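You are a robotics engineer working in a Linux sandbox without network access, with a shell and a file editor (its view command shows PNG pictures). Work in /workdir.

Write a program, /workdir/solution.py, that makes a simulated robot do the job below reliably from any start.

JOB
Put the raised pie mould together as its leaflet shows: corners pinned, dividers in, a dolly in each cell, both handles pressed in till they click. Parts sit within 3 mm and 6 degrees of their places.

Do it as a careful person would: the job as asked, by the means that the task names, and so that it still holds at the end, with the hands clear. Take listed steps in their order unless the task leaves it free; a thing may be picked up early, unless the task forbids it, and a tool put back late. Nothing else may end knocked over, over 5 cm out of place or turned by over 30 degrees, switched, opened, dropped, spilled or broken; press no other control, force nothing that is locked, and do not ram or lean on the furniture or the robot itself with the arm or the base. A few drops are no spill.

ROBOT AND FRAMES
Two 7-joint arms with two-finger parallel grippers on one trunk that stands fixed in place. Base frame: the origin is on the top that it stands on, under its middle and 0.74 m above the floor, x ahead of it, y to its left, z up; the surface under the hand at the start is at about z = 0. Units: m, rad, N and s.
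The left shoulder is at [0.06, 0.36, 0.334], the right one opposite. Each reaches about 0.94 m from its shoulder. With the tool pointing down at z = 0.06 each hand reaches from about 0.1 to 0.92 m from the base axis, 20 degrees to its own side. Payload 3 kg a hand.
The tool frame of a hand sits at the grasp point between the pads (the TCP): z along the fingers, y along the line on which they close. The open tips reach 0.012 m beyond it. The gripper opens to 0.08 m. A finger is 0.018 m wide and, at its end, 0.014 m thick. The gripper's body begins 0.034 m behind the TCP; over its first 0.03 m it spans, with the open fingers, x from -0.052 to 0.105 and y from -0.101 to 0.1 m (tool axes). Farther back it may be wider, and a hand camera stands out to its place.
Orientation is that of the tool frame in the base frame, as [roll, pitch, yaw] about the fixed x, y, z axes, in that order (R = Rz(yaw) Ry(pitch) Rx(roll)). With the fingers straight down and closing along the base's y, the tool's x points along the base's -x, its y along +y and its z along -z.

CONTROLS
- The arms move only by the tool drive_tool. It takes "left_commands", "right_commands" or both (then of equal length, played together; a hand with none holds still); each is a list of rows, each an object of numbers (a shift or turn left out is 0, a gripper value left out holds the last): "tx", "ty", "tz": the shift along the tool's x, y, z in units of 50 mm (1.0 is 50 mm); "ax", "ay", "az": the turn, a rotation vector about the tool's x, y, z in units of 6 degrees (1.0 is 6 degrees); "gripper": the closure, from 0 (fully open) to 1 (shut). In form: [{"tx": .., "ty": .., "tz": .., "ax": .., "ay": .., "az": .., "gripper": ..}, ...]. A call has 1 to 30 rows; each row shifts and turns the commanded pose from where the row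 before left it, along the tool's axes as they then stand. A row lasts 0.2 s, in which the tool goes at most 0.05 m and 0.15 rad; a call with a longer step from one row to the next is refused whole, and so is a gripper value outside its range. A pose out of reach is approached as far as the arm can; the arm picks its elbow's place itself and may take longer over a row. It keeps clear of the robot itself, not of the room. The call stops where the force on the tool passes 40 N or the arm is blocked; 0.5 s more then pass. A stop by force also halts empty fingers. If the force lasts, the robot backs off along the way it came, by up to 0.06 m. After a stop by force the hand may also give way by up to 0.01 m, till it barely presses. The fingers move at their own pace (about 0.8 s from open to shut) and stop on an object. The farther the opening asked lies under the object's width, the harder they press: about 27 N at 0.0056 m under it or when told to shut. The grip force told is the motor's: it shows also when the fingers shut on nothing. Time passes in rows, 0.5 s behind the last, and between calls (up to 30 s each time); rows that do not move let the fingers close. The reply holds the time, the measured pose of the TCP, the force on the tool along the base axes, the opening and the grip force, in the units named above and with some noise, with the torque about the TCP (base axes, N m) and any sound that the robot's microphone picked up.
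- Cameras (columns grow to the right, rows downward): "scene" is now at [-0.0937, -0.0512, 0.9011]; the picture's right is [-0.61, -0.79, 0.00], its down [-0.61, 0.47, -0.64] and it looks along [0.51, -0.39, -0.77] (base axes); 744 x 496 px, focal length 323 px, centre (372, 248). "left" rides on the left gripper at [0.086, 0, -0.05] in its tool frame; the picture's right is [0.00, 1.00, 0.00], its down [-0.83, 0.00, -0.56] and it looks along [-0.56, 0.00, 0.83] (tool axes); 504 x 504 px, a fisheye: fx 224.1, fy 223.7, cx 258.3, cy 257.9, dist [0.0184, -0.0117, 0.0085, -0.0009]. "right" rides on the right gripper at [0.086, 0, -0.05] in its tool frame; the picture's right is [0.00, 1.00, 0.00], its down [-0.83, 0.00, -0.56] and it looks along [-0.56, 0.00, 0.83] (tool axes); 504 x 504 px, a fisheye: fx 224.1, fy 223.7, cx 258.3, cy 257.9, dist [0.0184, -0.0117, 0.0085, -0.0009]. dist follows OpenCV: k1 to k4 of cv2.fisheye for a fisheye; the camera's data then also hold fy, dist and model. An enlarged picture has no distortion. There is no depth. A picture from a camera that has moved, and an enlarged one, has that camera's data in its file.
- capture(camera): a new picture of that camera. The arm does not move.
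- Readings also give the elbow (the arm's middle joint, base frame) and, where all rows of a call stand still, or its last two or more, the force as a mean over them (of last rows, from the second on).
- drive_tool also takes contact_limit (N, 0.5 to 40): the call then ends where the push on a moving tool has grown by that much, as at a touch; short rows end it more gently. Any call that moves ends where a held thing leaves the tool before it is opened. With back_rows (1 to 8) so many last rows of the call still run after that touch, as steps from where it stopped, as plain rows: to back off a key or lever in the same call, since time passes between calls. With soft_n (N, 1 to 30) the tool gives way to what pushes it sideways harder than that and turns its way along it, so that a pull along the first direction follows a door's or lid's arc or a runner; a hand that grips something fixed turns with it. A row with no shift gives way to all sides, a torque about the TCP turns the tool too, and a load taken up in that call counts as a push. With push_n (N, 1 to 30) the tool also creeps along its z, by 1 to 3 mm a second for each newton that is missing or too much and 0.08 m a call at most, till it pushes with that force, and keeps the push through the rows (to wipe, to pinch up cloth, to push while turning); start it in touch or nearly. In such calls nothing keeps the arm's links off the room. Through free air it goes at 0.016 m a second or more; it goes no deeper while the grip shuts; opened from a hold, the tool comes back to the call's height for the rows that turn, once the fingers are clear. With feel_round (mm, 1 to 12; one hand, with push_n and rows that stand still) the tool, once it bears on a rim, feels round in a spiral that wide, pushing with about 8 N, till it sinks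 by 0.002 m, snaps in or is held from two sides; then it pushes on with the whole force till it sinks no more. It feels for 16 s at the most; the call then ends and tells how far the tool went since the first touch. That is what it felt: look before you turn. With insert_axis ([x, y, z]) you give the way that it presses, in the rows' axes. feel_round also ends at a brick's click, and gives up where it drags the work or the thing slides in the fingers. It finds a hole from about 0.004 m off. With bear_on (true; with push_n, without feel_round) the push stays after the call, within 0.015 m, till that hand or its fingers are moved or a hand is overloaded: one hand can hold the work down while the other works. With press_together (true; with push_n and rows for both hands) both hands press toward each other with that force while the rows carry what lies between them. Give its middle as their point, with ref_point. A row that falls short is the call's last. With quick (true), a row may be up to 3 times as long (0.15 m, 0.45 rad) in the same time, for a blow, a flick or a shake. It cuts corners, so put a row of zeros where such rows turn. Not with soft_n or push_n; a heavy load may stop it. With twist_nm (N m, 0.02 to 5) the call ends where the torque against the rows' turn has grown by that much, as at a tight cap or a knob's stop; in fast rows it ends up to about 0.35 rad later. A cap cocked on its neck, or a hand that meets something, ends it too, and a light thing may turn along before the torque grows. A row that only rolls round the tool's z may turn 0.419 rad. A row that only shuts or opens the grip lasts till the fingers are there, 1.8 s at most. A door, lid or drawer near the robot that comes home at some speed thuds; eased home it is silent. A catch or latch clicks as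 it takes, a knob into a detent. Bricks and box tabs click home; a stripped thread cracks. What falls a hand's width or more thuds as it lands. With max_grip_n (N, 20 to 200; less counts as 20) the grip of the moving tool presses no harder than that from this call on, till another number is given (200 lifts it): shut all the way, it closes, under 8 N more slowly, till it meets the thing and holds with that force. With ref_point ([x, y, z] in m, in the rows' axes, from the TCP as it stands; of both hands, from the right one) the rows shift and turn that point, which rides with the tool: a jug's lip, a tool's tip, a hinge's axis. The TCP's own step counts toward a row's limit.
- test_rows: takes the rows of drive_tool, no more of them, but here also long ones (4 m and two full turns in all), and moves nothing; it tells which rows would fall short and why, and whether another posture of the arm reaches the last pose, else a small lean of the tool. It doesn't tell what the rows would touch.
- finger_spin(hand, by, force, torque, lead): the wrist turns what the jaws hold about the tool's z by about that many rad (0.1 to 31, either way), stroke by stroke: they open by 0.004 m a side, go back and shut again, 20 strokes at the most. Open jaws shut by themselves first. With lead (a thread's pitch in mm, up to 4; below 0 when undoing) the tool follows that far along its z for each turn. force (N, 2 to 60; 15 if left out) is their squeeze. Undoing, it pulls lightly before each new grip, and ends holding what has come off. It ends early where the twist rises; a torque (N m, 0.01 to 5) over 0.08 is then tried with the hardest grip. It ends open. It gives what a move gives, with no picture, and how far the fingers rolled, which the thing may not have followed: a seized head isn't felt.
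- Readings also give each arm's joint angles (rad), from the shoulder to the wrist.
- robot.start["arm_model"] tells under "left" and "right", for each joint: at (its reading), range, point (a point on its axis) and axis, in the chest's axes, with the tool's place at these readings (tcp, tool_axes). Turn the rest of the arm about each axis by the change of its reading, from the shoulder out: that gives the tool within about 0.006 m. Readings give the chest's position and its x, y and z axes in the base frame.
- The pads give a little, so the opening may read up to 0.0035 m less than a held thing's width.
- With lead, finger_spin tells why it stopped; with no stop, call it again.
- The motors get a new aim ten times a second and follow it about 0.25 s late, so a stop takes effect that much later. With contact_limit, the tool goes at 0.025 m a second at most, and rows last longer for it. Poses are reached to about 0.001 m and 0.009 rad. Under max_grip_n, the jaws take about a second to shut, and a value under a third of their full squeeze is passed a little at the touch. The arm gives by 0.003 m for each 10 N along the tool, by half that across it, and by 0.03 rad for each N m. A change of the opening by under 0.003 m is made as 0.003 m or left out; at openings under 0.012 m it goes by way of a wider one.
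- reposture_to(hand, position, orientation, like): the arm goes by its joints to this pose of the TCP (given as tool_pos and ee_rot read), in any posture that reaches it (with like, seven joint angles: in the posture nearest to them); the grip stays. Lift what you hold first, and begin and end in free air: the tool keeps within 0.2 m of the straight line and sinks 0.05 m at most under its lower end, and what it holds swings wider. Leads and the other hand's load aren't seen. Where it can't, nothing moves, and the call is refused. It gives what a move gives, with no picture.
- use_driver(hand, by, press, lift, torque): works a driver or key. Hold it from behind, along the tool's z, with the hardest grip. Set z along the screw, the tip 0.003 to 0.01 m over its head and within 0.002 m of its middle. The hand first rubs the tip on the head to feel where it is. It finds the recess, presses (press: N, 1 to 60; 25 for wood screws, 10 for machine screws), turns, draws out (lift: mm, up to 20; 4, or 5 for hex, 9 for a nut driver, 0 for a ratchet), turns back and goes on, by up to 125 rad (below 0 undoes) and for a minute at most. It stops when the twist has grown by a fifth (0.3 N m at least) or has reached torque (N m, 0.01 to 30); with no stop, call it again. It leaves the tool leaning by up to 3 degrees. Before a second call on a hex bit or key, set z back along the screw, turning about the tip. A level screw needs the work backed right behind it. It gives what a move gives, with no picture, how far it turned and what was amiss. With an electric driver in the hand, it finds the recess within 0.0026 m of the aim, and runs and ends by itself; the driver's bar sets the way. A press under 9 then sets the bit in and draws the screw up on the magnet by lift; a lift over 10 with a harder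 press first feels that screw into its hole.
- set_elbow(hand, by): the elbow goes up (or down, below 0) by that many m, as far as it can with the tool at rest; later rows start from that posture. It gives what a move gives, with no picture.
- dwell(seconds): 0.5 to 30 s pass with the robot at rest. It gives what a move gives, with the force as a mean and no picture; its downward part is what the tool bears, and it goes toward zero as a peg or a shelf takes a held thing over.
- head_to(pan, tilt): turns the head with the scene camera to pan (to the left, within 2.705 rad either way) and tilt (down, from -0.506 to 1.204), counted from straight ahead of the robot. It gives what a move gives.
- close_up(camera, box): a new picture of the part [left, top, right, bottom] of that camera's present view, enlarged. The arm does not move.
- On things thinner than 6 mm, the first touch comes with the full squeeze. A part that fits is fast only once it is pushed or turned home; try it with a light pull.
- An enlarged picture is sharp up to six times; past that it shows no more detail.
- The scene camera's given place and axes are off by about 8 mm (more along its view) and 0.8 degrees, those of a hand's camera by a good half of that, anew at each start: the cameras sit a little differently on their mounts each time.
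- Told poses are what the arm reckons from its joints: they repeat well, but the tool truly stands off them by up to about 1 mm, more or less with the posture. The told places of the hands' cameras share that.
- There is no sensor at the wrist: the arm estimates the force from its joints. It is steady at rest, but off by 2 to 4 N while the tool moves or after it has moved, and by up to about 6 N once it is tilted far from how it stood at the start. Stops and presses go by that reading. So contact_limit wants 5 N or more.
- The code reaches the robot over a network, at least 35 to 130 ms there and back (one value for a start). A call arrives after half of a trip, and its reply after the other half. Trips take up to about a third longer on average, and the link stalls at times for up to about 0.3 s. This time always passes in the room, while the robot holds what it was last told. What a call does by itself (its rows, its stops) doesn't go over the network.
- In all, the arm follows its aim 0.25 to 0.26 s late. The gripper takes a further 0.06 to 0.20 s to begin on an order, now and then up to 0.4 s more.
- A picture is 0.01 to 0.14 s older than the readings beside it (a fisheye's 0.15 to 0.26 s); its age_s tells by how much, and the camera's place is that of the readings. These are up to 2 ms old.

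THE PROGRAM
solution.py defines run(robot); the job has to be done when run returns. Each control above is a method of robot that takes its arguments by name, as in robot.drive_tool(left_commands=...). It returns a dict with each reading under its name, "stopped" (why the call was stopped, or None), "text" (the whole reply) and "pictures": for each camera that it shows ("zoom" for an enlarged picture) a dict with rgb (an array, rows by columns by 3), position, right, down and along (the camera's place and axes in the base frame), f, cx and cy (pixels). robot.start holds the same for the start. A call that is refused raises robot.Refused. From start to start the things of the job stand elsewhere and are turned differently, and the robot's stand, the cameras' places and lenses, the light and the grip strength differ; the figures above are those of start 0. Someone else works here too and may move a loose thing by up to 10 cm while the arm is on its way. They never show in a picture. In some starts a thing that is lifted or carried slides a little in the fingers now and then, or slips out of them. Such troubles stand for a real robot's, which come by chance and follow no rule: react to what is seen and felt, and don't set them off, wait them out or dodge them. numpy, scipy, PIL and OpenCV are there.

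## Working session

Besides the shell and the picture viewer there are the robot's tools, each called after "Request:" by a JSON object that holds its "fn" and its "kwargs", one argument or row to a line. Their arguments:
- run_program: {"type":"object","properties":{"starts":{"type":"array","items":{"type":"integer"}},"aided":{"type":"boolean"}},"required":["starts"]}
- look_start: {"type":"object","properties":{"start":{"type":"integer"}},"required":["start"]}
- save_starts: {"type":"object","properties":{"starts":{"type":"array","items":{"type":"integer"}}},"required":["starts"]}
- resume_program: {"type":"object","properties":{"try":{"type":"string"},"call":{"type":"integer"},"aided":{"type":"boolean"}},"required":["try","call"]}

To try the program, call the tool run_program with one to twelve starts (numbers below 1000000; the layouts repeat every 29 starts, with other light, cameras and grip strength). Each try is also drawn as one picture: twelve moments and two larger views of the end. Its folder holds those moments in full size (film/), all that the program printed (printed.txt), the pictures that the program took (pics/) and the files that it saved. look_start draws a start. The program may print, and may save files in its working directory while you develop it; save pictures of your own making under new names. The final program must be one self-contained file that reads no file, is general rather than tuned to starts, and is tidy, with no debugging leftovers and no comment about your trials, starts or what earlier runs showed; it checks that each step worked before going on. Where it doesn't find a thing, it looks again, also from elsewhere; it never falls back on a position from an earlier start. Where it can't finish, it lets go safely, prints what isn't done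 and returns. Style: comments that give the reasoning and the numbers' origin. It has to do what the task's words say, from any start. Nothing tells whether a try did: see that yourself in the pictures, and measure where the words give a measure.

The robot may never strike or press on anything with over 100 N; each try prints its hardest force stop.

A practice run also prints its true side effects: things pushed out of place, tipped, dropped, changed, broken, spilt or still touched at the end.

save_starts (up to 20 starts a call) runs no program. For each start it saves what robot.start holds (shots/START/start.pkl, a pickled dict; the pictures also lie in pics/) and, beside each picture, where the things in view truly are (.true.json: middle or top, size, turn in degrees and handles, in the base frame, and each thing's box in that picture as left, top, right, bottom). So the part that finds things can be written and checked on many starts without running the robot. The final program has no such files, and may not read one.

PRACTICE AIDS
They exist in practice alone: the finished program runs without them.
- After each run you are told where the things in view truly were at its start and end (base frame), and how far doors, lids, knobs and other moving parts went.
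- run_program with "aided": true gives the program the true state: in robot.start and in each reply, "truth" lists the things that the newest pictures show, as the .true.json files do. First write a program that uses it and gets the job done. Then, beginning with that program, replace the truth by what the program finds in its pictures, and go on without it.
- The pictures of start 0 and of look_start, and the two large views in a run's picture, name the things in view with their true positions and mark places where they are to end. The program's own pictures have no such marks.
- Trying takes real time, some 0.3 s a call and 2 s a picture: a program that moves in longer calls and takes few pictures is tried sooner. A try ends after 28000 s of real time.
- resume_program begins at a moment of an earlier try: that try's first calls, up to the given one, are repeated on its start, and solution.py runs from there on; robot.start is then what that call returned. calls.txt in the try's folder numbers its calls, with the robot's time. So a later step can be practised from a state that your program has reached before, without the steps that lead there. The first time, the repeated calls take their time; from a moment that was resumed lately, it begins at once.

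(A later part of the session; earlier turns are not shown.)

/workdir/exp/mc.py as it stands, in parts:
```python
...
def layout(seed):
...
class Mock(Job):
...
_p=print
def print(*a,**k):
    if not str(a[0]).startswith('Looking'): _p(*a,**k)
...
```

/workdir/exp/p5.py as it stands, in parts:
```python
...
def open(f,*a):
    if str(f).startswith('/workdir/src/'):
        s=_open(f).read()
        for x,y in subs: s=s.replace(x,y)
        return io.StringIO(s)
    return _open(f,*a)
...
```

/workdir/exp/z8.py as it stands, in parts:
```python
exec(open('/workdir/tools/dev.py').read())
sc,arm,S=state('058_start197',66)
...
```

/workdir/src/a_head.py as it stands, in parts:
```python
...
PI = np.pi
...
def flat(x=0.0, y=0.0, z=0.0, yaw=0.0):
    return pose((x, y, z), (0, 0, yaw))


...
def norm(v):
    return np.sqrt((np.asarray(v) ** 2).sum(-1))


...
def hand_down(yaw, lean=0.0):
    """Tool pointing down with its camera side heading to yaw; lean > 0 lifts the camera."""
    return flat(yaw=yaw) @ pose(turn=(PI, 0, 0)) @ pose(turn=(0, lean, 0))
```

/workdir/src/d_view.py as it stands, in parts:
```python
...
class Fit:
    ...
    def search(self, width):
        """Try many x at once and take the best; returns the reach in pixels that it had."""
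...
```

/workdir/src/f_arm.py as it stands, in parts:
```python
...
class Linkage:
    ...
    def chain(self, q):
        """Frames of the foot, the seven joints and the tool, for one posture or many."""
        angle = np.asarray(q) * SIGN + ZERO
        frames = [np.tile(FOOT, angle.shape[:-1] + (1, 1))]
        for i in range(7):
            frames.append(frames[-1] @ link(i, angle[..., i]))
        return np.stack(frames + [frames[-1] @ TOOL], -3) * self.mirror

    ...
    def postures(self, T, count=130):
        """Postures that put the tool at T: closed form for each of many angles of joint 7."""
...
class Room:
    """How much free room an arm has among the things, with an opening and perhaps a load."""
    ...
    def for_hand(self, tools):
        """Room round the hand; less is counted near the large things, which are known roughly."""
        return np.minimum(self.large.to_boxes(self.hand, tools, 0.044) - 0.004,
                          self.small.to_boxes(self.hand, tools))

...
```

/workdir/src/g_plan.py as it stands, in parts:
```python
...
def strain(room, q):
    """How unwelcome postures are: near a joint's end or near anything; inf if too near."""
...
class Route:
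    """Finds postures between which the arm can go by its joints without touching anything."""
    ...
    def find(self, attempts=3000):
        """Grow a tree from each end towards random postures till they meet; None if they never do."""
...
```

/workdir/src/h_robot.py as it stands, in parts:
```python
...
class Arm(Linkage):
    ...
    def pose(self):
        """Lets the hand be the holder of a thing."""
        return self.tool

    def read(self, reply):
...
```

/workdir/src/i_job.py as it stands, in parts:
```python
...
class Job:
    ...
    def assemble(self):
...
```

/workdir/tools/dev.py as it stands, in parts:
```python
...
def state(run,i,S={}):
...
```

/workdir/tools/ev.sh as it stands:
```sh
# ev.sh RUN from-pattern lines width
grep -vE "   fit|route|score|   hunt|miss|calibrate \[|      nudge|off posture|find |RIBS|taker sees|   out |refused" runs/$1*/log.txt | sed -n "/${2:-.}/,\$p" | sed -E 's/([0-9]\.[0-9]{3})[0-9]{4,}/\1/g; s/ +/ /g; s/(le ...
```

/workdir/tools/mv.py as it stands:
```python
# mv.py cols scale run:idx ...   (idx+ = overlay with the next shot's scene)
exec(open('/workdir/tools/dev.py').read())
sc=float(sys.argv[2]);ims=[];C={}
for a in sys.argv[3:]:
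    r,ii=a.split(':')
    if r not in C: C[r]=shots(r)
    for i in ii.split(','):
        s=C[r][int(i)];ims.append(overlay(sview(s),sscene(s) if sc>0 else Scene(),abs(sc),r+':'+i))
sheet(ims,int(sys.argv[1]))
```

```bash
cd /workdir && cat src/h_robot.py; cat tools/dev.py
```

```text
# ----------------------------------------------------------------------- arm's drive

def told_camera(picture):
    T = pose(picture["position"])
    u, _, v = np.linalg.svd(np.stack([picture[k] for k in ("right", "down", "along")], 1))
    T[:3, :3] = u @ v
    return T


class Arm(Linkage):
    """One arm with its gripper and its camera."""

    def __init__(self, robot, name):
        super().__init__(name)
        self.robot, self.clicked, self.stop = robot, False, ""
        self.read(robot.start)
        self.aim = self.tool  # rows count from the pose last commanded, not from the one reached
        self.over = None      # the pose from which the hand last came down
        self.lens = View(robot.start["pictures"][name], None)
        self.told_mount = inv(self.tool) @ told_camera(self.lens.data)
        self.mount, self.calibrated = self.told_mount, False

    @property
    def pose(self):
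        """Lets the hand be the holder of a thing."""
        return self.tool

    def read(self, reply):
        position, angles, self.q, self.gap, self.force = (
            np.array(reply[f"{self.name}_{key}"], float)
            for key in ("tool_pos", "ee_rot", "joint angles", "finger_gap", "wrist_force"))
        self.tool = pose(position, Rotation.from_euler("xyz", angles).as_rotvec())
        self.clicked |= bool(re.search("heard:.*(snap|click)", reply["text"]))
        note('HEARD', re.search("heard:.*", reply["text"])[0], reply['time']) if 'heard:' in reply['text'] else 0
        _state['time'] = reply['time']  #dev

    def call(self, control, aim, **arguments):
        """Make one move; True unless something stopped it."""
        reply = control(**arguments)
        self.read(reply)
        self.other.gap = reply[f"{self.other.name}_finger_gap"]
        note('   stop at', (inv(aim) @ self.tool)[:3, 3] * 1000) if aim is not None and 'blocked' in (reply['stopped'] or '') else 0
        self.aim = self.tool if reply["stopped"] else aim
        self.stop = reply["stopped"] or ""
        note('FEEL', re.sub('(left|right)_.*|chest.*|head.*', '', reply['text']).replace('\n', ' '), self.force) if 'push_n' in arguments else 0
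        note('STOP', reply['stopped'][:150], self.force, self.gap) if reply['stopped'] and 'as was asked' not in reply['stopped'] else 0
        return not reply["stopped"]

    def drive(self, rows, aim, **options):
        return self.call(self.robot.drive_tool, aim, **{f"{self.name}_commands": rows}, **options)

    def line(self, *poses, step=0.02, tries=3, **options):
        """Go straight from pose to pose, by at most step metres a row; True unless stopped."""
        rows = []
        for before, T in zip((self.aim, *poses), poses):
            change = inv(before) @ T
            shift, turn = change[:3, 3], turn_of(change)
            count = min(int(max(norm(shift) / step, norm(turn) / 0.1)) + 1, 30 // len(poses))
            for i in range(count):
                row = np.r_[shift @ pose(turn=turn * i / count)[:3, :3] / 0.05, turn / np.radians(6)]
                rows.append(dict(zip(("tx", "ty", "tz", "ax", "ay", "az"), (row / count).tolist())))
        if self.drive(rows, poses[-1], **options):
            return True
        # Joints that stick in a slow move count as blocked.  Go on unless a limb is named:
        # what the hand meets is felt as a force.
        stalled = re.search(r"blocked(;| \(hand on)", self.stop) and norm(self.force) < 5
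        if stalled and "contact_limit" in options and tries > 1:
            return self.line(poses[-1], step=step, tries=tries - 1, **options)
        return False

    def feel_in(self, force):
        """Press straight down and feel round by 3 mm for an opening; True if the tool sank in."""
        before = self.tool
        stopped = not self.drive([{"tz": 0.0}] * 2, None, push_n=force, feel_round=3,
                                 insert_axis=(-self.tool[2, :3]).tolist())
        self.aim = self.tool
        if not stopped:  # only a stop makes the commanded pose known again
            self.line(raised(self.aim, -0.012), step=0.002, contact_limit=6)
        return before[2, 3] - self.tool[2, 3] > 0.002

    def open_to(self, gap):
        self.drive([{"gripper": float(np.clip(1 - gap / 0.08, 0, 1))}], self.aim)

    def go(self, q, splits=3):
        """Go to a posture by the joints; False if the arm chose another one for that pose.

        A move that swings too wide or too low for one call is halved.  So is one that the
        robot refuses, as it does where the way leads through a singular posture.
        """
        frames = self.chain(np.linspace(self.q, q, 9))
        T, way = frames[-1, 8], frames[:, 8, :3, 3]
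        swing = norm(way - np.linspace(way[0], way[-1], 9)).max()
        sag = way[[0, -1], 2].min() - way[:, 2].min()
        free = None
        if swing < 0.17 and sag < 0.035:  # the task allows 0.2 and 0.05 m
            with contextlib.suppress(self.robot.Refused):
                angles = Rotation.from_matrix(T[:3, :3]).as_euler("xyz")
                free = self.call(self.robot.reposture_to, T, hand=self.name, like=q.tolist(),
                                 position=T[:3, 3].tolist(), orientation=angles.tolist())
            note('refused', self.q, q) if free is None else 0
        if free is None and splits:
            return self.go((self.q + q) / 2, splits - 1) and self.go(q, splits - 1)
        if free is None:  # so short a piece is as good as straight
            free = self.line(T)
        if not free:
            self.shunned.append(q)
            raise Trouble("the arm was stopped on its way")
        off = norm(self.balls(self.chain(self.q)) - self.balls(frames[-1])).max()
        note('off posture', self.q - q, off) if off > .015 else 0
        return off < 0.03

    def look(self, at=None):
        """A picture of the hand camera: all of it, or enlarged round the given points."""
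        if at is None:
            picture = self.robot.capture(camera=self.name)["pictures"][self.name]
        else:
            uv = self.lens.pixels(apply(inv(self.tool @ self.mount), at))
            # The palm fills the picture from row 430 down.
            low, high = np.clip(uv.min(0) - 15, 40, 350), np.clip(uv.max(0) + 15, 120, (464, 425))
            if max(high - low) > 330:  # an enlargement that wide is coarser than the fisheye
                return self.look()
            reply = self.robot.close_up(camera=self.name, box=np.r_[low, high].round().tolist())
            picture = reply["pictures"]["zoom"]
        camera = told_camera(picture) @ inv(self.told_mount) @ self.mount
        view = View(picture, camera, hand_shapes(self.gap, inv(self.mount))[:3]
                    + hand_shapes(self.other.gap, inv(camera) @ self.other.tool))
        keep(self, view)
        return view

    def calibrate(self):
        """Find where the camera truly sits from its pictures of the hand; True if that worked."""
        views = []
        for gap in (0.08, 0.04):
            self.open_to(gap)
            views.append((self.look(), draw_hand_edges(self.gap)))
        fingers = apply(self.tool, np.array([(0, -0.03, 0.02), (0, 0.03, -0.03)]))
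        views.append((self.look(fingers), views[-1][1]))
        mount = self.told_mount
        for spread in ((5, 5, 8, 8, 8, 8), (1, 1, 2, 8, 8, 8)):  # the task's figures, in mm and mrad
            fit = Fit([(view, edges, lambda x: inv(mount @ moved(x)), []) for view, edges in views],
                      np.array(spread) * 0.001)
            mount = mount @ moved(fit.x)
            note('calibrate', (fit.x * 1000).round(1), fit.support)
        if fit.support > SURE:
            self.mount, self.calibrated = mount, True
        return self.calibrated
import pickle,sys,time
import glob
note=print
for f in sorted(glob.glob('/workdir/src/*.py')): exec(compile(open(f).read(),f,'exec'))
np.set_printoptions(precision=3,suppress=True,linewidth=200)
def told(p):
    T=np.eye(4);R=np.stack([p['right'],p['down'],p['along']],1);u,_,v=np.linalg.svd(R);T[:3,:3]=u@v;T[:3,3]=p['position'];return T
def tool(r,h):
    T=np.eye(4);T[:3,:3]=Rotation.from_euler('xyz',r[h+'_ee_rot']).as_matrix();T[:3,3]=r[h+'_tool_pos'];return T
def six(x): return pose(x[:3],x[3:6])
def draw(view,items,sc=2,txt=''):
    im=cv2.resize((255*(view.rgb/255.)**.75).astype(np.uint8),None,fx=sc,fy=sc,interpolation=cv2.INTER_CUBIC)
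    for k,(shape,T,scr) in enumerate(items):
        for u in seen_edges(view,shape,T,scr)[1]:
            x,y=np.rint((u+.5)*sc-.5).astype(int); im[y,x]=[(0,255,0),(255,0,255),(0,255,255),(255,255,0)][k%4]
    cv2.putText(im,txt,(3,14),0,.45,(255,255,0))
    return im
def sheet(ims,cols,f='/workdir/view/a.png'):
    h=max(i.shape[0] for i in ims);w=max(i.shape[1] for i in ims)
    ims=[np.pad(i,((0,h-i.shape[0]),(0,w-i.shape[1]),(0,0))) for i in ims]
    while len(ims)%cols: ims.append(ims[0]*0)
    cv2.imwrite(f,np.vstack([np.hstack(ims[i:i+cols]) for i in range(0,len(ims),cols)])[...,::-1])
def dimfit(make,dims,sig,sights,spread,x0=None,its=(4,3,2,1.5,1,1)):
    "sights: (view, place(x), screens); joint fit of dims (dict, mm) and x"
    keys=list(sig);x=np.zeros(len(spread)) if x0 is None else x0.copy();d0=dict(dims);dims=dict(dims)
    for gate in its:
        sh=make(**dims);alt=[make(**{**dims,k:dims[k]+1e-4}) for k in keys];A=[];r=[];w=[]
        for view,place,scr in sights:
            T=place(x);eye=inv(T)[:3,3];con=lambda s:s.points+s.radius[:,None]*unit(np.cross(s.along,s.points-eye))
            P,uv,run=seen_edges(view,sh,T,scr)
            if not len(P): continue
            from scipy.spatial import cKDTree
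            idx=cKDTree(con(sh)).query(P)[1];n=run[:,::-1]*[-1,1]
            J=[((view.pixels(apply(place(x+d),P))-uv)*n).sum(1)/1e-6 for d in 1e-6*np.eye(len(x))]+[((view.pixels(apply(T,con(s)[idx]))-uv)*n).sum(1)/1e-4 if len(s.points)==len(sh.points) else 0*idx for s in alt]
            c=edge_strength(view,uv,run,np.full(len(P),10.),81);l,m,rr=c[:,:-2],c[:,1:-1],c[:,2:]
            wh=(np.arange(1,80)-40+np.clip((rr-l)/np.maximum(2*(2*m-l-rr),1e-9),-1,1))/4
            near=((m>l)&(m>=rr))*m*m/(m*m+.035**2)*np.exp(-.5*(wh/gate)**2);k=near.argmax(1);i=np.arange(len(P))
            A.append(np.stack(J,1));r.append(wh[i,k]);w.append(near[i,k])
        A,r,w=map(np.concatenate,(A,r,w));pr=np.r_[spread,[sig[k] for k in keys]]**-2.
        H=(A.T*w)@A+np.diag(pr);s=np.linalg.solve(H,(A.T*w)@r-pr*np.r_[x,[dims[k]-d0[k] for k in keys]])
        x+=s[:len(x)]
        for k,v in zip(keys,s[len(x):]): dims[k]+=v
    print('support %.2f rms %.2f'%(w.mean(),np.sqrt((w*r*r).sum()/w.sum())),' '.join('%s=%.2f(%.2f)'%(k,dims[k],e) for k,e in zip(keys,np.sqrt(np.diag(np.linalg.inv(H)))[len(x):])))
    return dims,x
sys.path.insert(0,'/workdir/tools')
from plot import truth
def tpose(t): return flat(*t['centre'][:2],t['foot_top_z'][0],np.radians(t['yaw']))
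def calview(p,run):
    M,Mn=pickle.load(open('/workdir/exp/mount.pkl','rb'))[run,p['hand']];return View(p,told(p)@inv(Mn)@M)
keep=lambda *a:None
SH={'leaflet':LEAFLET,'base':BASE,'rack':RACK,'block':BLOCK,'tray':TRAY,**{k.name:k.shape for k in ORDER}};KD={k.name:k for k in ORDER}
def shots(run):
    d=sorted(glob.glob(f'/workdir/runs/*{run}/shots.pkl'))[-1][:-4]
    return [s for f in sorted(glob.glob(d+'*.pkl')) for s in pickle.load(open(f,'rb'))]
def sview(s):
    return View({**s['data'],'rgb':cv2.imdecode(s['png'],1)},s['camera'],[(sh,inv(s['mount'])@T) for sh,T in hand_shapes(s['gap'])[:3]])
def sscene(s):
    sc=Scene();sc.things=[Thing(n,SH[n],T,None,KD.get(n)) for n,T,h in s['things']]
    for t,(n,T,h) in zip(sc.things,s['things']):
        t.held=h=='right'
        if h and h not in('left','right'): t.put(T,next(o for o in sc.things if o.name==h))
    for t,f in zip(sc.things,s.get('flags',[])): t.lost,t.astray,t.home=f
    if s['room']: sc.side,sc.back,sc.left=s['room']
    return sc
def overlay(v,sc,scale=1.5,txt=''):
    it=[(t.shape,inv(v.camera)@t.pose) for t in sc.things]
    return draw(v,[(*a,v.hand+[b for b in it if b is not a]) for a in it],scale,txt)
def state(run,i,S={}):
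    "scene and arms of a shot"
    if run not in S: S[run]=shots(run)
    s=S[run][i];sc=sscene(s)
    sc.base,sc.rack,sc.block=(next(t for t in sc.things if t.name==n) for n in('base','rack','block'))
    a,b=Linkage('right'),Linkage('left');a.other,b.other=b,a
    (a.q,b.q)=(s['q'],s['lq']) if s['hand']=='right' else (s['lq'],s['q'])
    for m in a,b: m.pose=m.chain(m.q)[8]
    for t,(n,T,h) in zip(sc.things,s['things']):
        if h in('left','right'): t.put(T,a if h=='right' else b)
    sc.first_views=[sview(x) for x in S[run][3:8] if not x['things']]
    return sc,a,S[run]
```

```bash
cd /workdir && tail -n 5 runs/059_start215/moves.txt | cut -c1-600
```

```text
112 right 852.80 1.40 0.00 -0.99 -0.127 0.077 2.574 0.859 0.447 0.202 -1.191 -0.093 0.154 2.691 1.238 0.006 0.386 -1.023 -0.094 -0.012 2.697 1.22 -0.009 0.398
112 right 854.20 1.60 0.00 -1.023 -0.094 -0.012 2.697 1.22 -0.009 0.398 -1.391 -0.058 0.231 2.808 1.617 -0.434 0.571 -1.316 -0.054 0.159 2.805 1.627 -0.442 0.56
112 right 855.80 2.10 0.00 -1.316 -0.054 0.159 2.805 1.627 -0.442 0.56 -1.348 -0.048 0.181 2.934 2.137 -0.142 0.534 -1.281 -0.059 0.138 2.967 2.012 -0.136 0.684
112 right 857.90 1.40 0.00 -1.281 -0.059 0.138 2.967 2.012 -0.136 0.684 -1.239 -0.051 0.113 2.986 2.569 0.122 0.402 -1.257 -0.051 0.129 2.985 2.574 0.122 0.393
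116 left 875.10 0.80 0.01 0.005 -0.503 -0.002 1.852 -0.003 1.794 0.0 0.0 -0.5 0.0 1.85 0.0 1.8 0.0 0.005 -0.503 -0.003 1.855 -0.003 1.794 0.0
```

```bash
cd /workdir && kill -9 7934; cat > exp/mc32.py <<'E'
import sys,faulthandler
faulthandler.dump_traceback_later(200,exit=True)
sys.argv=['x']
exec(open('/workdir/exp/mc.py').read())
t=time.time();sc=layout(32);_p('layout',time.time()-t,flush=True)
j=Mock(sc);j.assemble();_p(j.o,time.time()-t)
E
(OMP_NUM_THREADS=1 python exp/mc32.py > /tmp/mc32.txt 2>&1 &) ; cat > exp/w1.py <<'E'
exec(open('/workdir/tools/dev.py').read())
sc,a,S=state('059_start215',-1)
print(a.q,a.pose[:3,3],S[-1]['gap'])
import re
L=open('/workdir/runs/059_start215/moves.txt').read().split('\n')
L=[l for l in L if ' right ' in l][-1].split()
q=np.array(L[-7:],float);a.q=q;a.pose=a.chain(q)[8];print(q,a.pose[:3,3])
room=Room(sc,a,0.012)
T=flat(0.42, -0.3, 0.34) @ hand_down(PI, 0.3)
q=a.postures(T)
cost = strain(room, q) + 0.2 * norm(q - a.q) + abs(q[:, 2])
cost[room.for_hand(a.chain(q)[:, 8]) < 0.02] = np.inf
cost[(abs(q[:, 0]) > 2) | (abs(q[:, 2]) > 1.3)] = np.inf
print(cost.min(),q[cost.argmin()])
for _ in range(4):
    t=time.time();print(Route(room,a.q,q[cost.argmin()]).find(),time.time()-t)
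E
OMP_NUM_THREADS=1 timeout 500 python exp/w1.py; cat /tmp/mc32.txt
```

```text
[-1.248 -0.035  0.113  2.978  2.59   0.119  0.367] [ 0.121 -0.572  0.07 ] 0.0549
[-1.257 -0.051  0.129  2.985  2.574  0.122  0.393] [ 0.122 -0.573  0.073]
0.6661969249209085 [ 0.122 -0.378  0.019  2.403  0.048  1.413  0.124]
route 264
[array([-1.392, -0.097, -0.047,  2.949,  2.368,  0.006,  0.188]), array([-0.771, -0.314, -0.036,  2.706,  1.273,  0.751,  0.112]), array([ 0.122, -0.378,  0.019,  2.403,  0.048,  1.413,  0.124])] 1.8809711933135986
route 212
[array([-1.372, -0.044, -0.078,  2.889,  2.302, -0.044,  0.359]), array([-1.013, -0.112, -0.078,  2.751,  1.678,  0.306,  0.291]), array([-0.49 , -0.23 , -0.031,  2.591,  0.92 ,  0.822,  0.208]), array([ 0.122, -0.378,  0.019,  2.403,  0.048,  1.413,  0.124])] 1.611631155014038
route 325
[array([-0.994, -0.24 ,  0.149,  2.916,  2.629, -0.455,  0.287]), array([ 0.122, -0.378,  0.019,  2.403,  0.048,  1.413,  0.124])] 2.058013677597046
route 469
[array([-1.624, -0.088,  0.008,  2.954,  2.284,  0.12 ,  0.459]), array([-1.619, -0.221, -0.065,  2.797,  1.424,  0.674,  0.415]), array([ 0.122, -0.378,  0.019,  2.403,  0.048,  1.413,  0.124])] 2.8343863487243652
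layout 0.013942480087280273
```

```bash
cd /workdir && sh tools/ev.sh 059_start211 "^\[9[0-9]\]" 70 170; grep -E "^\[10[4-7]\]" runs/059_start211/log.txt | grep -E "fit|miss" | cut -c1-140 | head -40; cat /tmp/mc32.txt
```

```text
[91] gap 0.048 [ 0.6 -1. 1.8]
[94] binds 6.345 [ 1. -0.2 0.2]
[94] binds 6.243 [ 1.1 -1.2 0.9]
[94] FEEL time: 715.6 right joints allow a turn about the tool's z of: [2.967, -4.189] the right tool went since the first touch: [0.0016, -0.0005, -0.0071] stopped in ro
[94] STOP stopped in row 2 (right hand): it sank and bears again, or is held from two sides; the commanded pose is now the measured one [ 0.9 -1.3 1.3] 0.048
[94] seat [ 0.102 2.615 -0.745] [ 1.2 -1. 0.8]
[94] press 0.0399 [-1.8 0. 9.9] False
[94] press 0.0398 [-3.9 0.3 15.4] False
[94] press 0.0397 [-5.8 0.7 21.2] False
[94] HEARD heard: snap 721.7
[94] press 0.0385 [-9.7 0.5 24.7] True
[96] tow 11.092 [ 0.015 -0.045] 0.299
[98] gap 0.0662 [ 0.6 -0.2 0.4]
[98] towed [-2.8 3.9 4.4] 0.0662 [0. 0.001 0.001]
[99] MOVE handle base [-0.12 0. ] cost 9.8 lean 1.00 t 781.1
[101] gap 0.0475 [ 0.2 -2.4 1.6]
[104] binds 13.662 [-2.1 2. -0.3]
[104] binds 13.462 [-3.2 2.6 -1.7]
[104] FEEL time: 829.6 right joints allow a turn about the tool's z of: [3.84, -2.793] the right tool went since the first touch: [-0.0034, -0.0002, -0.0074] stopped in r
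[104] STOP stopped in row 2 (right hand): it sank and bears again, or is held from two sides; the commanded pose is now the measured one [-0.3 1.6 1.8] 0.0473
[104] binds 6.182 [-1. -0.1 1.9]
[104] FEEL time: 847.7 right joints allow a turn about the tool's z of: [3.84, -2.967] the right tool went since the first touch: [0.0007, 0.0007, -0.0007] [-7.9 -0.6 8.3
[104] seat [0.608 1.932 5.374] [-4. -1. 2.1]
[104] binds 5.366 [-4. -1. 2.1]
[105] SLID 0
[107] seat [-0.409 -0.592 -4.775] [-1.4 1.6 -0.6]
[107] press 0.0562 [-1.5 1.5 6.7] False
[107] press 0.0562 [-1.5 1.1 14.3] False
[107] press 0.0562 [-1.9 0.5 21.5] False
[107] press 0.0557 [-3.7 -0.2 27.8] False
[107] press 0.0544 [-6. -0.9 24.4] False
[107] press 0.0516 [-7.4 -2.7 29.3] False
[107] press 0.0497 [-9.6 -2.9 30.6] False
[107] press 0.0505 [-1.2 2.6 -0.3] False
[107] press 0.0483 [-1. 2.3 -0.3] False
[107] press 0.0463 [-1.4 1.6 0.7] False
[107] press 0.0443 [-1. 0.8 0.3] False
[107] press 0.0422 [-2.3 1.4 0. ] False
[107] press 0.0402 [-3.1 -0.5 0.7] False
[107] press 0.0375 [-2.4 0.2 0. ] False
[107] press 0.0358 [-2.7 0.2 0.1] False
[107] press 0.0337 [-2.4 1.5 -0.6] False
[107] press 0.0316 [-2.4 0.9 -0.7] False
[107] press 0.0297 [-2.9 1.7 -0.6] False
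[107] press 0.0279 [-2.8 1.4 -0.3] False
[107] press 0.0259 [-3. 1. -0.4] False
[107] press 0.0243 [-1.8 0.8 3.3] False
[107] patted -0.033 [-1.9 0.4 2.3]
[107] TROUBLE the handle does not sit in its place
[107] HEARD heard: thud 898.3
[114] SEEK handle [ 0.524 -0.477 0.01 ] [0.138 0.409 0.902] 0 0
[117] SEEK handle [ 0.521 -0.453 0.017] [-0.029 0.448 0.894] 0 0
[120] SEEK handle [ 0.29 -0.497 0.008] [0.282 0.686 0.671] 0 0
[123] SEEK handle [ 0.436 -0.465 0.017] [-0.005 0.659 0.752] 0 0
[126] SEEK handle [ 0.529 -0.357 0.02 ] [-0.279 -0.437 -0.855] 0 0
[132] SEEK handle [ 0.261 -0.536 0.027] [-0.001 -0.152 0.988] 0 0
[133] SEEK handle [-0.05 -0.14 0.021] [-0.114 0.735 0.669] 0 0
[136] SEEK handle [ 0.315 0.046 -0.002] [-0.347 -0.617 -0.706] 0 0
[136] TROUBLE the handle is not to be seen
[141] SEEK handle [0.699 0.174 0.039] [-0.264 0.452 0.852] 0 0
[142] SEEK handle [ 0.709 -0.582 0.023] [-0.219 0.435 0.874] 0.179 38.963
[143] SEEK handle [ 0.7 -0.034 0.04 ] [-0.234 0.451 0.861] 0 0
[144] SEEK handle [ 0.315 -0.78 0.021] [ 0.17 -0.403 0.899] 0.217 49.048
[146] SEEK handle [ 0.141 -0.414 0.019] [ 0.538 -0.434 -0.723] 0 0
[152] SEEK handle [ 0.256 -0.533 0.027] [0. 0.166 0.986] 0 0
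[155] SEEK handle [ 0.526 -0.389 0.034] [ 0.364 -0.466 -0.806] 0 0
[156] SEEK handle [ 0.403 -0.78 0.022] [ 0.113 -0.331 0.937] 0.251 50.423
[157] SEEK handle [ 0.364 -0.781 0.017] [ 0.347 -0.332 0.877] 0.314 53.729
[158] SEEK handle [ 0.385 -0.782 0.016] [ 0.163 -0.336 0.927] 0.351 51.523
[158] TROUBLE the handle is not to be seen
[104]    fit handle held [ 0.4  0.1 -0.3  0.  -0.3 -1.6] sup 0.03 0.73 n 134
[104]    fit handle held [ -0.6  -0.8 -20.2  -0.5   0.7   0.2] sup 0.74 0.74 n 160
[104]    fit handle held [-1.8 -2.7 -5.1  7.3 -6.7  2.2] sup 0.65 0.72 n 146
[104]    fit base alone [ 0.   0.1  0.6  0.1  0.8 -2.7] sup 0.85 0.86 n 246
[105]    fit handle held [-2.  -1.2 -4.9  0.1 -0.8  2.9] sup 0.25 0.32 n 145
[105]    fit handle held [ -2.5  -1.  -18.   -0.9   0.4   5.1] sup 0.73 0.74 n 154
[105]    fit handle held [-1.8 -0.  -5.5 -8.3 54.9  4.1] sup 0.00 0.95 n 213
[106]    fit base  [-0.7  0.3  0.2  1.6  0.5  0.4] sup 0.54 0.54 n 1995
[107]    fit handle held [ 3.   0.3 -0.6  0.4 -2.7  0.1] sup 0.74 0.75 n 158
[107]    fit handle held [ 1.4 -0.6  6.2 -0.7 -2.1 -4.6] sup 0.71 0.78 n 145
[107]    fit handle held [ -0.5  -0.5   6.4 -13.  -92.3  -5. ] sup 0.70 0.77 n 228
[107]    fit base alone [ 0.3 -0.1 -0.3  0.  -0.7 -2.2] sup 0.69 0.69 n 252
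[107]       miss [-0.2  0.5 -0.3] lag [ 0.4 -0.4] [0. 3. 1.] [-2.2  2.1 -0.9]
layout 0.013942480087280273
```

```bash
cd /workdir && grep -n -i -B2 -A22 "def handle\|^HANDLE" src/c_parts.py | head -120; python tools/mv.py 3 0.9 059_start211:102,103,104,105,106,107
```

```text
226-             wobble=(3, 3, 30), places=[(0, 0, 14), (59, 0, 14), (-59, 0, 14)])
227-# Beside the short wall there is room only for fingers that hold a handle by its ends.
228:HANDLE = Kind("handle", draw_handle(),
229-              [Hold(12, 48, 90), Hold(17, 48, 90), Hold(22, 48, 90), Hold(24, 48, 90, 4),
230-               Hold(24, 48, 90, -4), Hold(12, 16), Hold(20, 16)], turns=2, gates=[8],
231-              wobble=(5, 3, 25), places=[(120, 0, 6, 90), (-120, 0, 6, 90)])
232-ORDER = (SHORT, LONG, PIN, DIVIDER, DOLLY, HANDLE)
233-
234-# Where a part can be pinched once it has fallen, or when it is passed from hand to hand:
235-# (range of x, either side; range of z; its axis along which the fingers close, None where it is
236-# round; its width there).
237-PINCHES = {
238-    SHORT: [((0, 0), (48, 62), X, 48), ((0, 14), (34, 34), Z, 68),
239-            ((36, 38), (22, 22), Z, 28), ((0, 14), (50, 58), Y, 4), ((0, 8), (12, 18), Y, 4)],
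240-    LONG: [((0, 54), (34, 34), Z, 68), ((72, 78), (38, 38), Z, 60), ((94, 96), (52, 53), Z, 31),
241-           ((0, 66), (48, 56), Y, 4), ((60, 66), (18, 24), Y, 4)],
242-    PIN: [((0, 0), (72, 77), None, 14), ((0, 0), (12, 54), None, 5), ((7, 7), (75, 75), Z, 16)],
243-    DIVIDER: [((0, 0), (8, 50), X, 59), ((27, 30), (28, 28), Z, 56), ((0, 4), (60, 68), Y, 3),
244-              ((0, 18), (11, 45), Y, 3)],
245-    DOLLY: [((0, 0), (75, 79), None, 27), ((0, 0), (9, 42), Y, 44), ((0, 0), (9, 42), X, 44)],
246-    HANDLE: [((0, 0), (14, 32), X, 48), ((0, 8), (19, 19), Z, 38), ((0, 20), (14, 32), Y, 16)],
247-}
248-
249-# Least and most of a part's (brightness, red over blue), as logarithms of ratios to the grey
250-# table's.  The walls' steel is bluish (-0.1), wood (0.4), copper and brass are warm.
```

View /workdir/view/a.png

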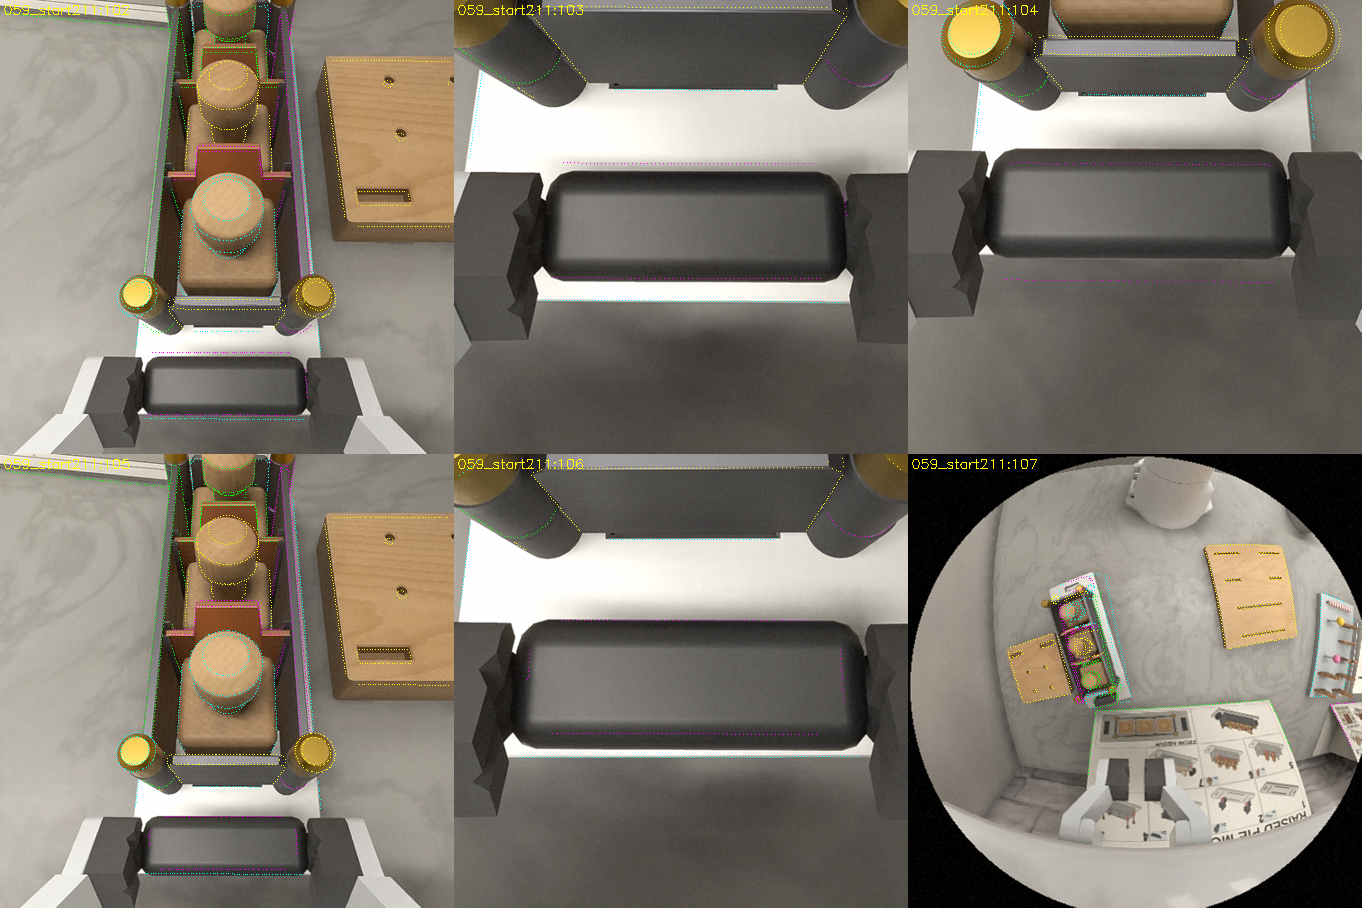

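```bash
cd /workdir && grep -A12 "def draw_handle" src/c_parts.py; grep -A28 "def draw_base" src/c_parts.py; grep -E "^\[10[1-4]\]" runs/059_start211/log.txt | grep -E "fit|miss" | cut -c1-140 | head -20
```

```text
def draw_handle():
    s = Shape()
    s.rounded(23.9, 7.9, 8, 38, 3.5)
    tab = [(13.5, 0), (15, 1.5), (15, 8)]
    s.plate(tab, 8)
    s.slab(tab, 8)
    return s


def draw_leaflet():
    """From the middle of its lower edge: an A3 sheet that leans on its easel at 60 degrees."""
    s = Shape()
    outline = (0, 0), (190, 0), (190, 262), (150, 262), (0, 2)
def draw_base():
    s = draw_board(135.7, 49.85, 14)
    for k in (-1, 1):
        s.frame(0, k * 32, 14, 61.3, 3.3)
        s.frame(k * 90, 0, 14, 3.3, 19.3)
        s.frame(k * 120, 0, 14, 5.3, 16.3)
        s.ring(k * 90, 32, 14, 4.1)
        s.ring(k * 90, -32, 14, 4.1)
    return s


def draw_rack():
    s = draw_board(100, 110, 18)
    for k in (-1, 1):
        s.frame(0, 60 + k * 30, 18, 60.5, 2.4)
        s.frame(k * 56, -30, 18, 18.5, 2.4)
        s.frame(k * 56, -90, 18, 30.4, 2.1)
    return s


def draw_block():
    s = draw_board(65, 65, 32)
    for k in (-1, 1):
        s.ring(k * 22.4, -2, 32, 2.9)
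        s.ring(k * 22.4, 43, 32, 2.9)
        s.frame(k * 41, -47, 32, 15.5, 4.6)
    return s


[101]    fit handle  [ 0.2  1.2  0.3 -0.6  0.1  0.7] sup 0.80 0.81 n 161
[101]       miss [-0.1 -0.1 -0.1] lag [ 0.1 -0.1] [0. 4. 1.] [ 0.3 -2.7  1.7]
[102]    fit handle held [-2.6 -1.2  0.6 -0.2  0.5  1.3] sup 0.61 0.62 n 146
[102]    fit handle held [ -2.6  -0.1 -17.8  -0.1   0.3   3.3] sup 0.73 0.73 n 158
[102]    fit handle held [ -2.1   1.1  -5.8  11.2 -25.    2.5] sup 0.56 0.63 n 145
[103]    fit base  [ 2.2  0.2  0.   1.5 -4.6  0.1] sup 0.57 0.57 n 1744
[104]    fit handle held [ 0.4  0.1 -0.3  0.  -0.3 -1.6] sup 0.03 0.73 n 134
[104]    fit handle held [ -0.6  -0.8 -20.2  -0.5   0.7   0.2] sup 0.74 0.74 n 160
[104]    fit handle held [-1.8 -2.7 -5.1  7.3 -6.7  2.2] sup 0.65 0.72 n 146
[104]    fit base alone [ 0.   0.1  0.6  0.1  0.8 -2.7] sup 0.85 0.86 n 246
```

```bash
cd /workdir && cat /tmp/mc32.txt | cut -c1-150 | head -30; cat > exp/w2.py <<'E'
import glob,re,numpy as np
rows=[]
for f in sorted(glob.glob('/workdir/runs/0[3-5]*/log.txt')):
    L=open(f).read().split('\n');cur=None
    for l in L:
        if 'MOVE' in l or 'PICK' in l:
            cur=None
            if 'MOVE handle base' in l: cur=dict(run=f.split('/')[-2],lean=re.search(r'lean (\S+)',l)[1],seat=[],press=[],binds=0,feel=0,pat=None,slid=0,snap=0);rows.append(cur)
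        elif cur is not None:
            if ' seat ' in l: cur['seat'].append(float(re.search(r'seat \[(.*?)\]',l)[1].split()[2]))
            elif ' press ' in l and not cur['snap']>1:
                m=re.search(r'press (\S+) \[(.*?)\] (\w+)',l)
                if m: cur['press'].append((float(m[1]),float(m[2].split()[2])));cur['snap']+=2*(m[3]=='True')
            elif 'binds' in l: cur['binds']+=1
            elif 'FEEL' in l: cur['feel']+=1
            elif 'SLID' in l: cur['slid']+=1
            elif 'patted' in l: cur['pat']=l.split('patted')[1][:8]
print(len(rows))
s=np.array([r['seat'][-1] for r in rows if r['seat']]);print(np.percentile(s,[0,2,5,25,50,75,95,98,100]).round(1))
t=np.array([1000*(r['press'][0][0]-r['press'][-1][0]) for r in rows if r['press']]);print(np.percentile(t,[0,2,5,25,50,75,95,98,100]).round(1))
print(np.unique([r['lean'] for r in rows],return_counts=True))
for r in rows:
    if r['seat'] and (abs(r['seat'][-1])>3 or r['feel'] or r['pat'] or r['slid'] or r['press'] and r['press'][0][0]-r['press'][-1][0]>.003):
        print(r['run'],r['lean'],r['seat'],'feel',r['feel'],'slid',r['slid'],'pat',r['pat'],' '.join('%.1f/%d'%(1000*(r['press'][0][0]-a),b) for a,b in r['press'][:9]))
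E
python exp/w2.py
```

```text
layout 0.013942480087280273
169
[-4.8 -2.6 -1.9 -0.5  0.3  0.8  1.6  3.2  3.8]
[-28.5   0.    0.4   1.    1.1   1.3   1.6   4.   31.9]
(array(['-0.10', '-0.20', '-0.21', '0.30', '0.31', '0.45', '0.60', '0.80',
       '1.00'], dtype='<U5'), array([21,  6,  1, 48,  1, 57, 26,  6,  3]))
039_start136 0.45 [-0.966] feel 1 slid 0 pat None 
039_start136 1.00 [-3.142] feel 0 slid 0 pat None 0.0/10 1.1/14
043_start143 0.45 [0.403] feel 0 slid 1 pat None 0.0/6 0.1/12 0.3/18 1.2/22
043_start145 0.45 [0.742] feel 0 slid 1 pat None 0.0/5 0.2/11 0.9/15
043_start147 0.30 [-0.631] feel 1 slid 0 pat None 
043_start149 0.30 [-0.829] feel 1 slid 0 pat None 
044_start143 -0.10 [-0.206] feel 1 slid 0 pat None 
045_start158 0.30 [-2.764] feel 1 slid 0 pat  0.00045 
045_start159 0.45 [-2.055] feel 1 slid 0 pat None 
045_start162 -0.10 [3.83] feel 0 slid 0 pat None 0.0/0 1.0/0 1.2/9 2.0/13
048_start165 0.45 [-1.243] feel 1 slid 0 pat None 
048_start168 0.45 [0.344] feel 0 slid 1 pat None 0.0/5 0.2/10 0.5/14 0.9/17 2.9/17 4.6/20
048_start171 0.30 [1.723] feel 0 slid 1 pat None 0.0/5
048_start173 0.45 [0.853] feel 0 slid 1 pat None 0.0/3 0.2/9 0.4/16 1.1/19
049_start178 0.45 [-1.131] feel 0 slid 1 pat None 
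049_start179 0.45 [-0.265] feel 1 slid 0 pat None 0.0/7 0.1/13 0.3/19 1.3/24
049_start180 0.45 [-0.837] feel 0 slid 1 pat None 
049_start180 0.60 [3.17] feel 0 slid 0 pat None 0.0/6 0.3/11 1.0/16
049_start181 1.00 [3.818] feel 0 slid 0 pat None 0.0/1 2.6/3 4.3/4 4.5/11 4.6/19 5.6/24
049_start181 0.30 [0.542] feel 0 slid 2 pat None 0.0/5 0.2/12 1.3/16
050_start183 0.30 [0.002] feel 1 slid 0 pat  0.00072 0.0/7 0.1/13 0.2/19 1.2/22
050_start185 0.30 [-0.069] feel 1 slid 0 pat None 0.0/7 0.2/13 1.2/16
050_start186 -0.20 [0.102] feel 1 slid 0 pat None 0.0/7 0.1/12 0.2/18 1.4/21
050_start187 0.30 [-0.205] feel 1 slid 0 pat  -2.9274 0.0/7 0.1/13 0.2/18 1.6/18
050_start187 -0.10 [0.756] feel 1 slid 0 pat None 0.0/5 0.1/11 1.2/14
050_start188 0.30 [0.074] feel 1 slid 0 pat None 0.0/5 0.1/11 0.2/17 1.5/24
050_start189 0.60 [0.644] feel 0 slid 1 pat None 0.0/-3
050_start190 0.45 [-1.416] feel 1 slid 0 pat None 
050_start192 0.30 [-2.556] feel 1 slid 0 pat None 
058_start195 -0.10 [-0.935] feel 1 slid 0 pat None 
058_start198 0.45 [-0.039] feel 0 slid 1 pat None 0.0/6 0.1/12 0.9/16
058_start198 -0.21 [0.373] feel 1 slid 0 pat None 
058_start199 0.45 [-1.336] feel 1 slid 1 pat None 
058_start199 -0.20 [-0.674] feel 1 slid 0 pat None 
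058_start200 -0.20 [-1.585] feel 1 slid 0 pat None 
058_start201 -0.10 [-0.509] feel 1 slid 0 pat None 
058_start202 0.45 [-0.812] feel 0 slid 1 pat None 
058_start205 0.45 [-2.185] feel 0 slid 0 pat  0.00025 0.0/6 0.1/13 0.8/19 0.8/27 0.9/33 -29.4/10 -29.4/17 -29.3/25 -29.3/32
059_start210 0.60 [1.437] feel 0 slid 1 pat None 0.0/7 1.1/11
059_start211 0.30 [-0.745] feel 1 slid 0 pat None 0.0/9 0.1/15 0.2/21 1.4/24
059_start211 1.00 [5.374, -4.775] feel 2 slid 1 pat  -0.0334 0.0/6 0.0/14 0.0/21 0.5/27 1.8/24 4.6/29 6.5/30 5.7/0 7.9/0
059_start213 0.45 [-2.027] feel 1 slid 0 pat None 
059_start213 0.60 [1.311] feel 0 slid 1 pat None 0.0/12 1.2/15
059_start214 0.30 [-1.106] feel 1 slid 0 pat  0.00121 
059_start214 -0.10 [3.182] feel 0 slid 0 pat None 0.0/3 0.1/10 1.0/13
059_start216 0.30 [0.443] feel 1 slid 0 pat None 0.0/4 0.1/10 0.2/16 0.3/21 1.0/25
059_start216 -0.10 [0.22] feel 1 slid 0 pat None 
059_start217 -0.10 [-0.356] feel 1 slid 0 pat None 
```

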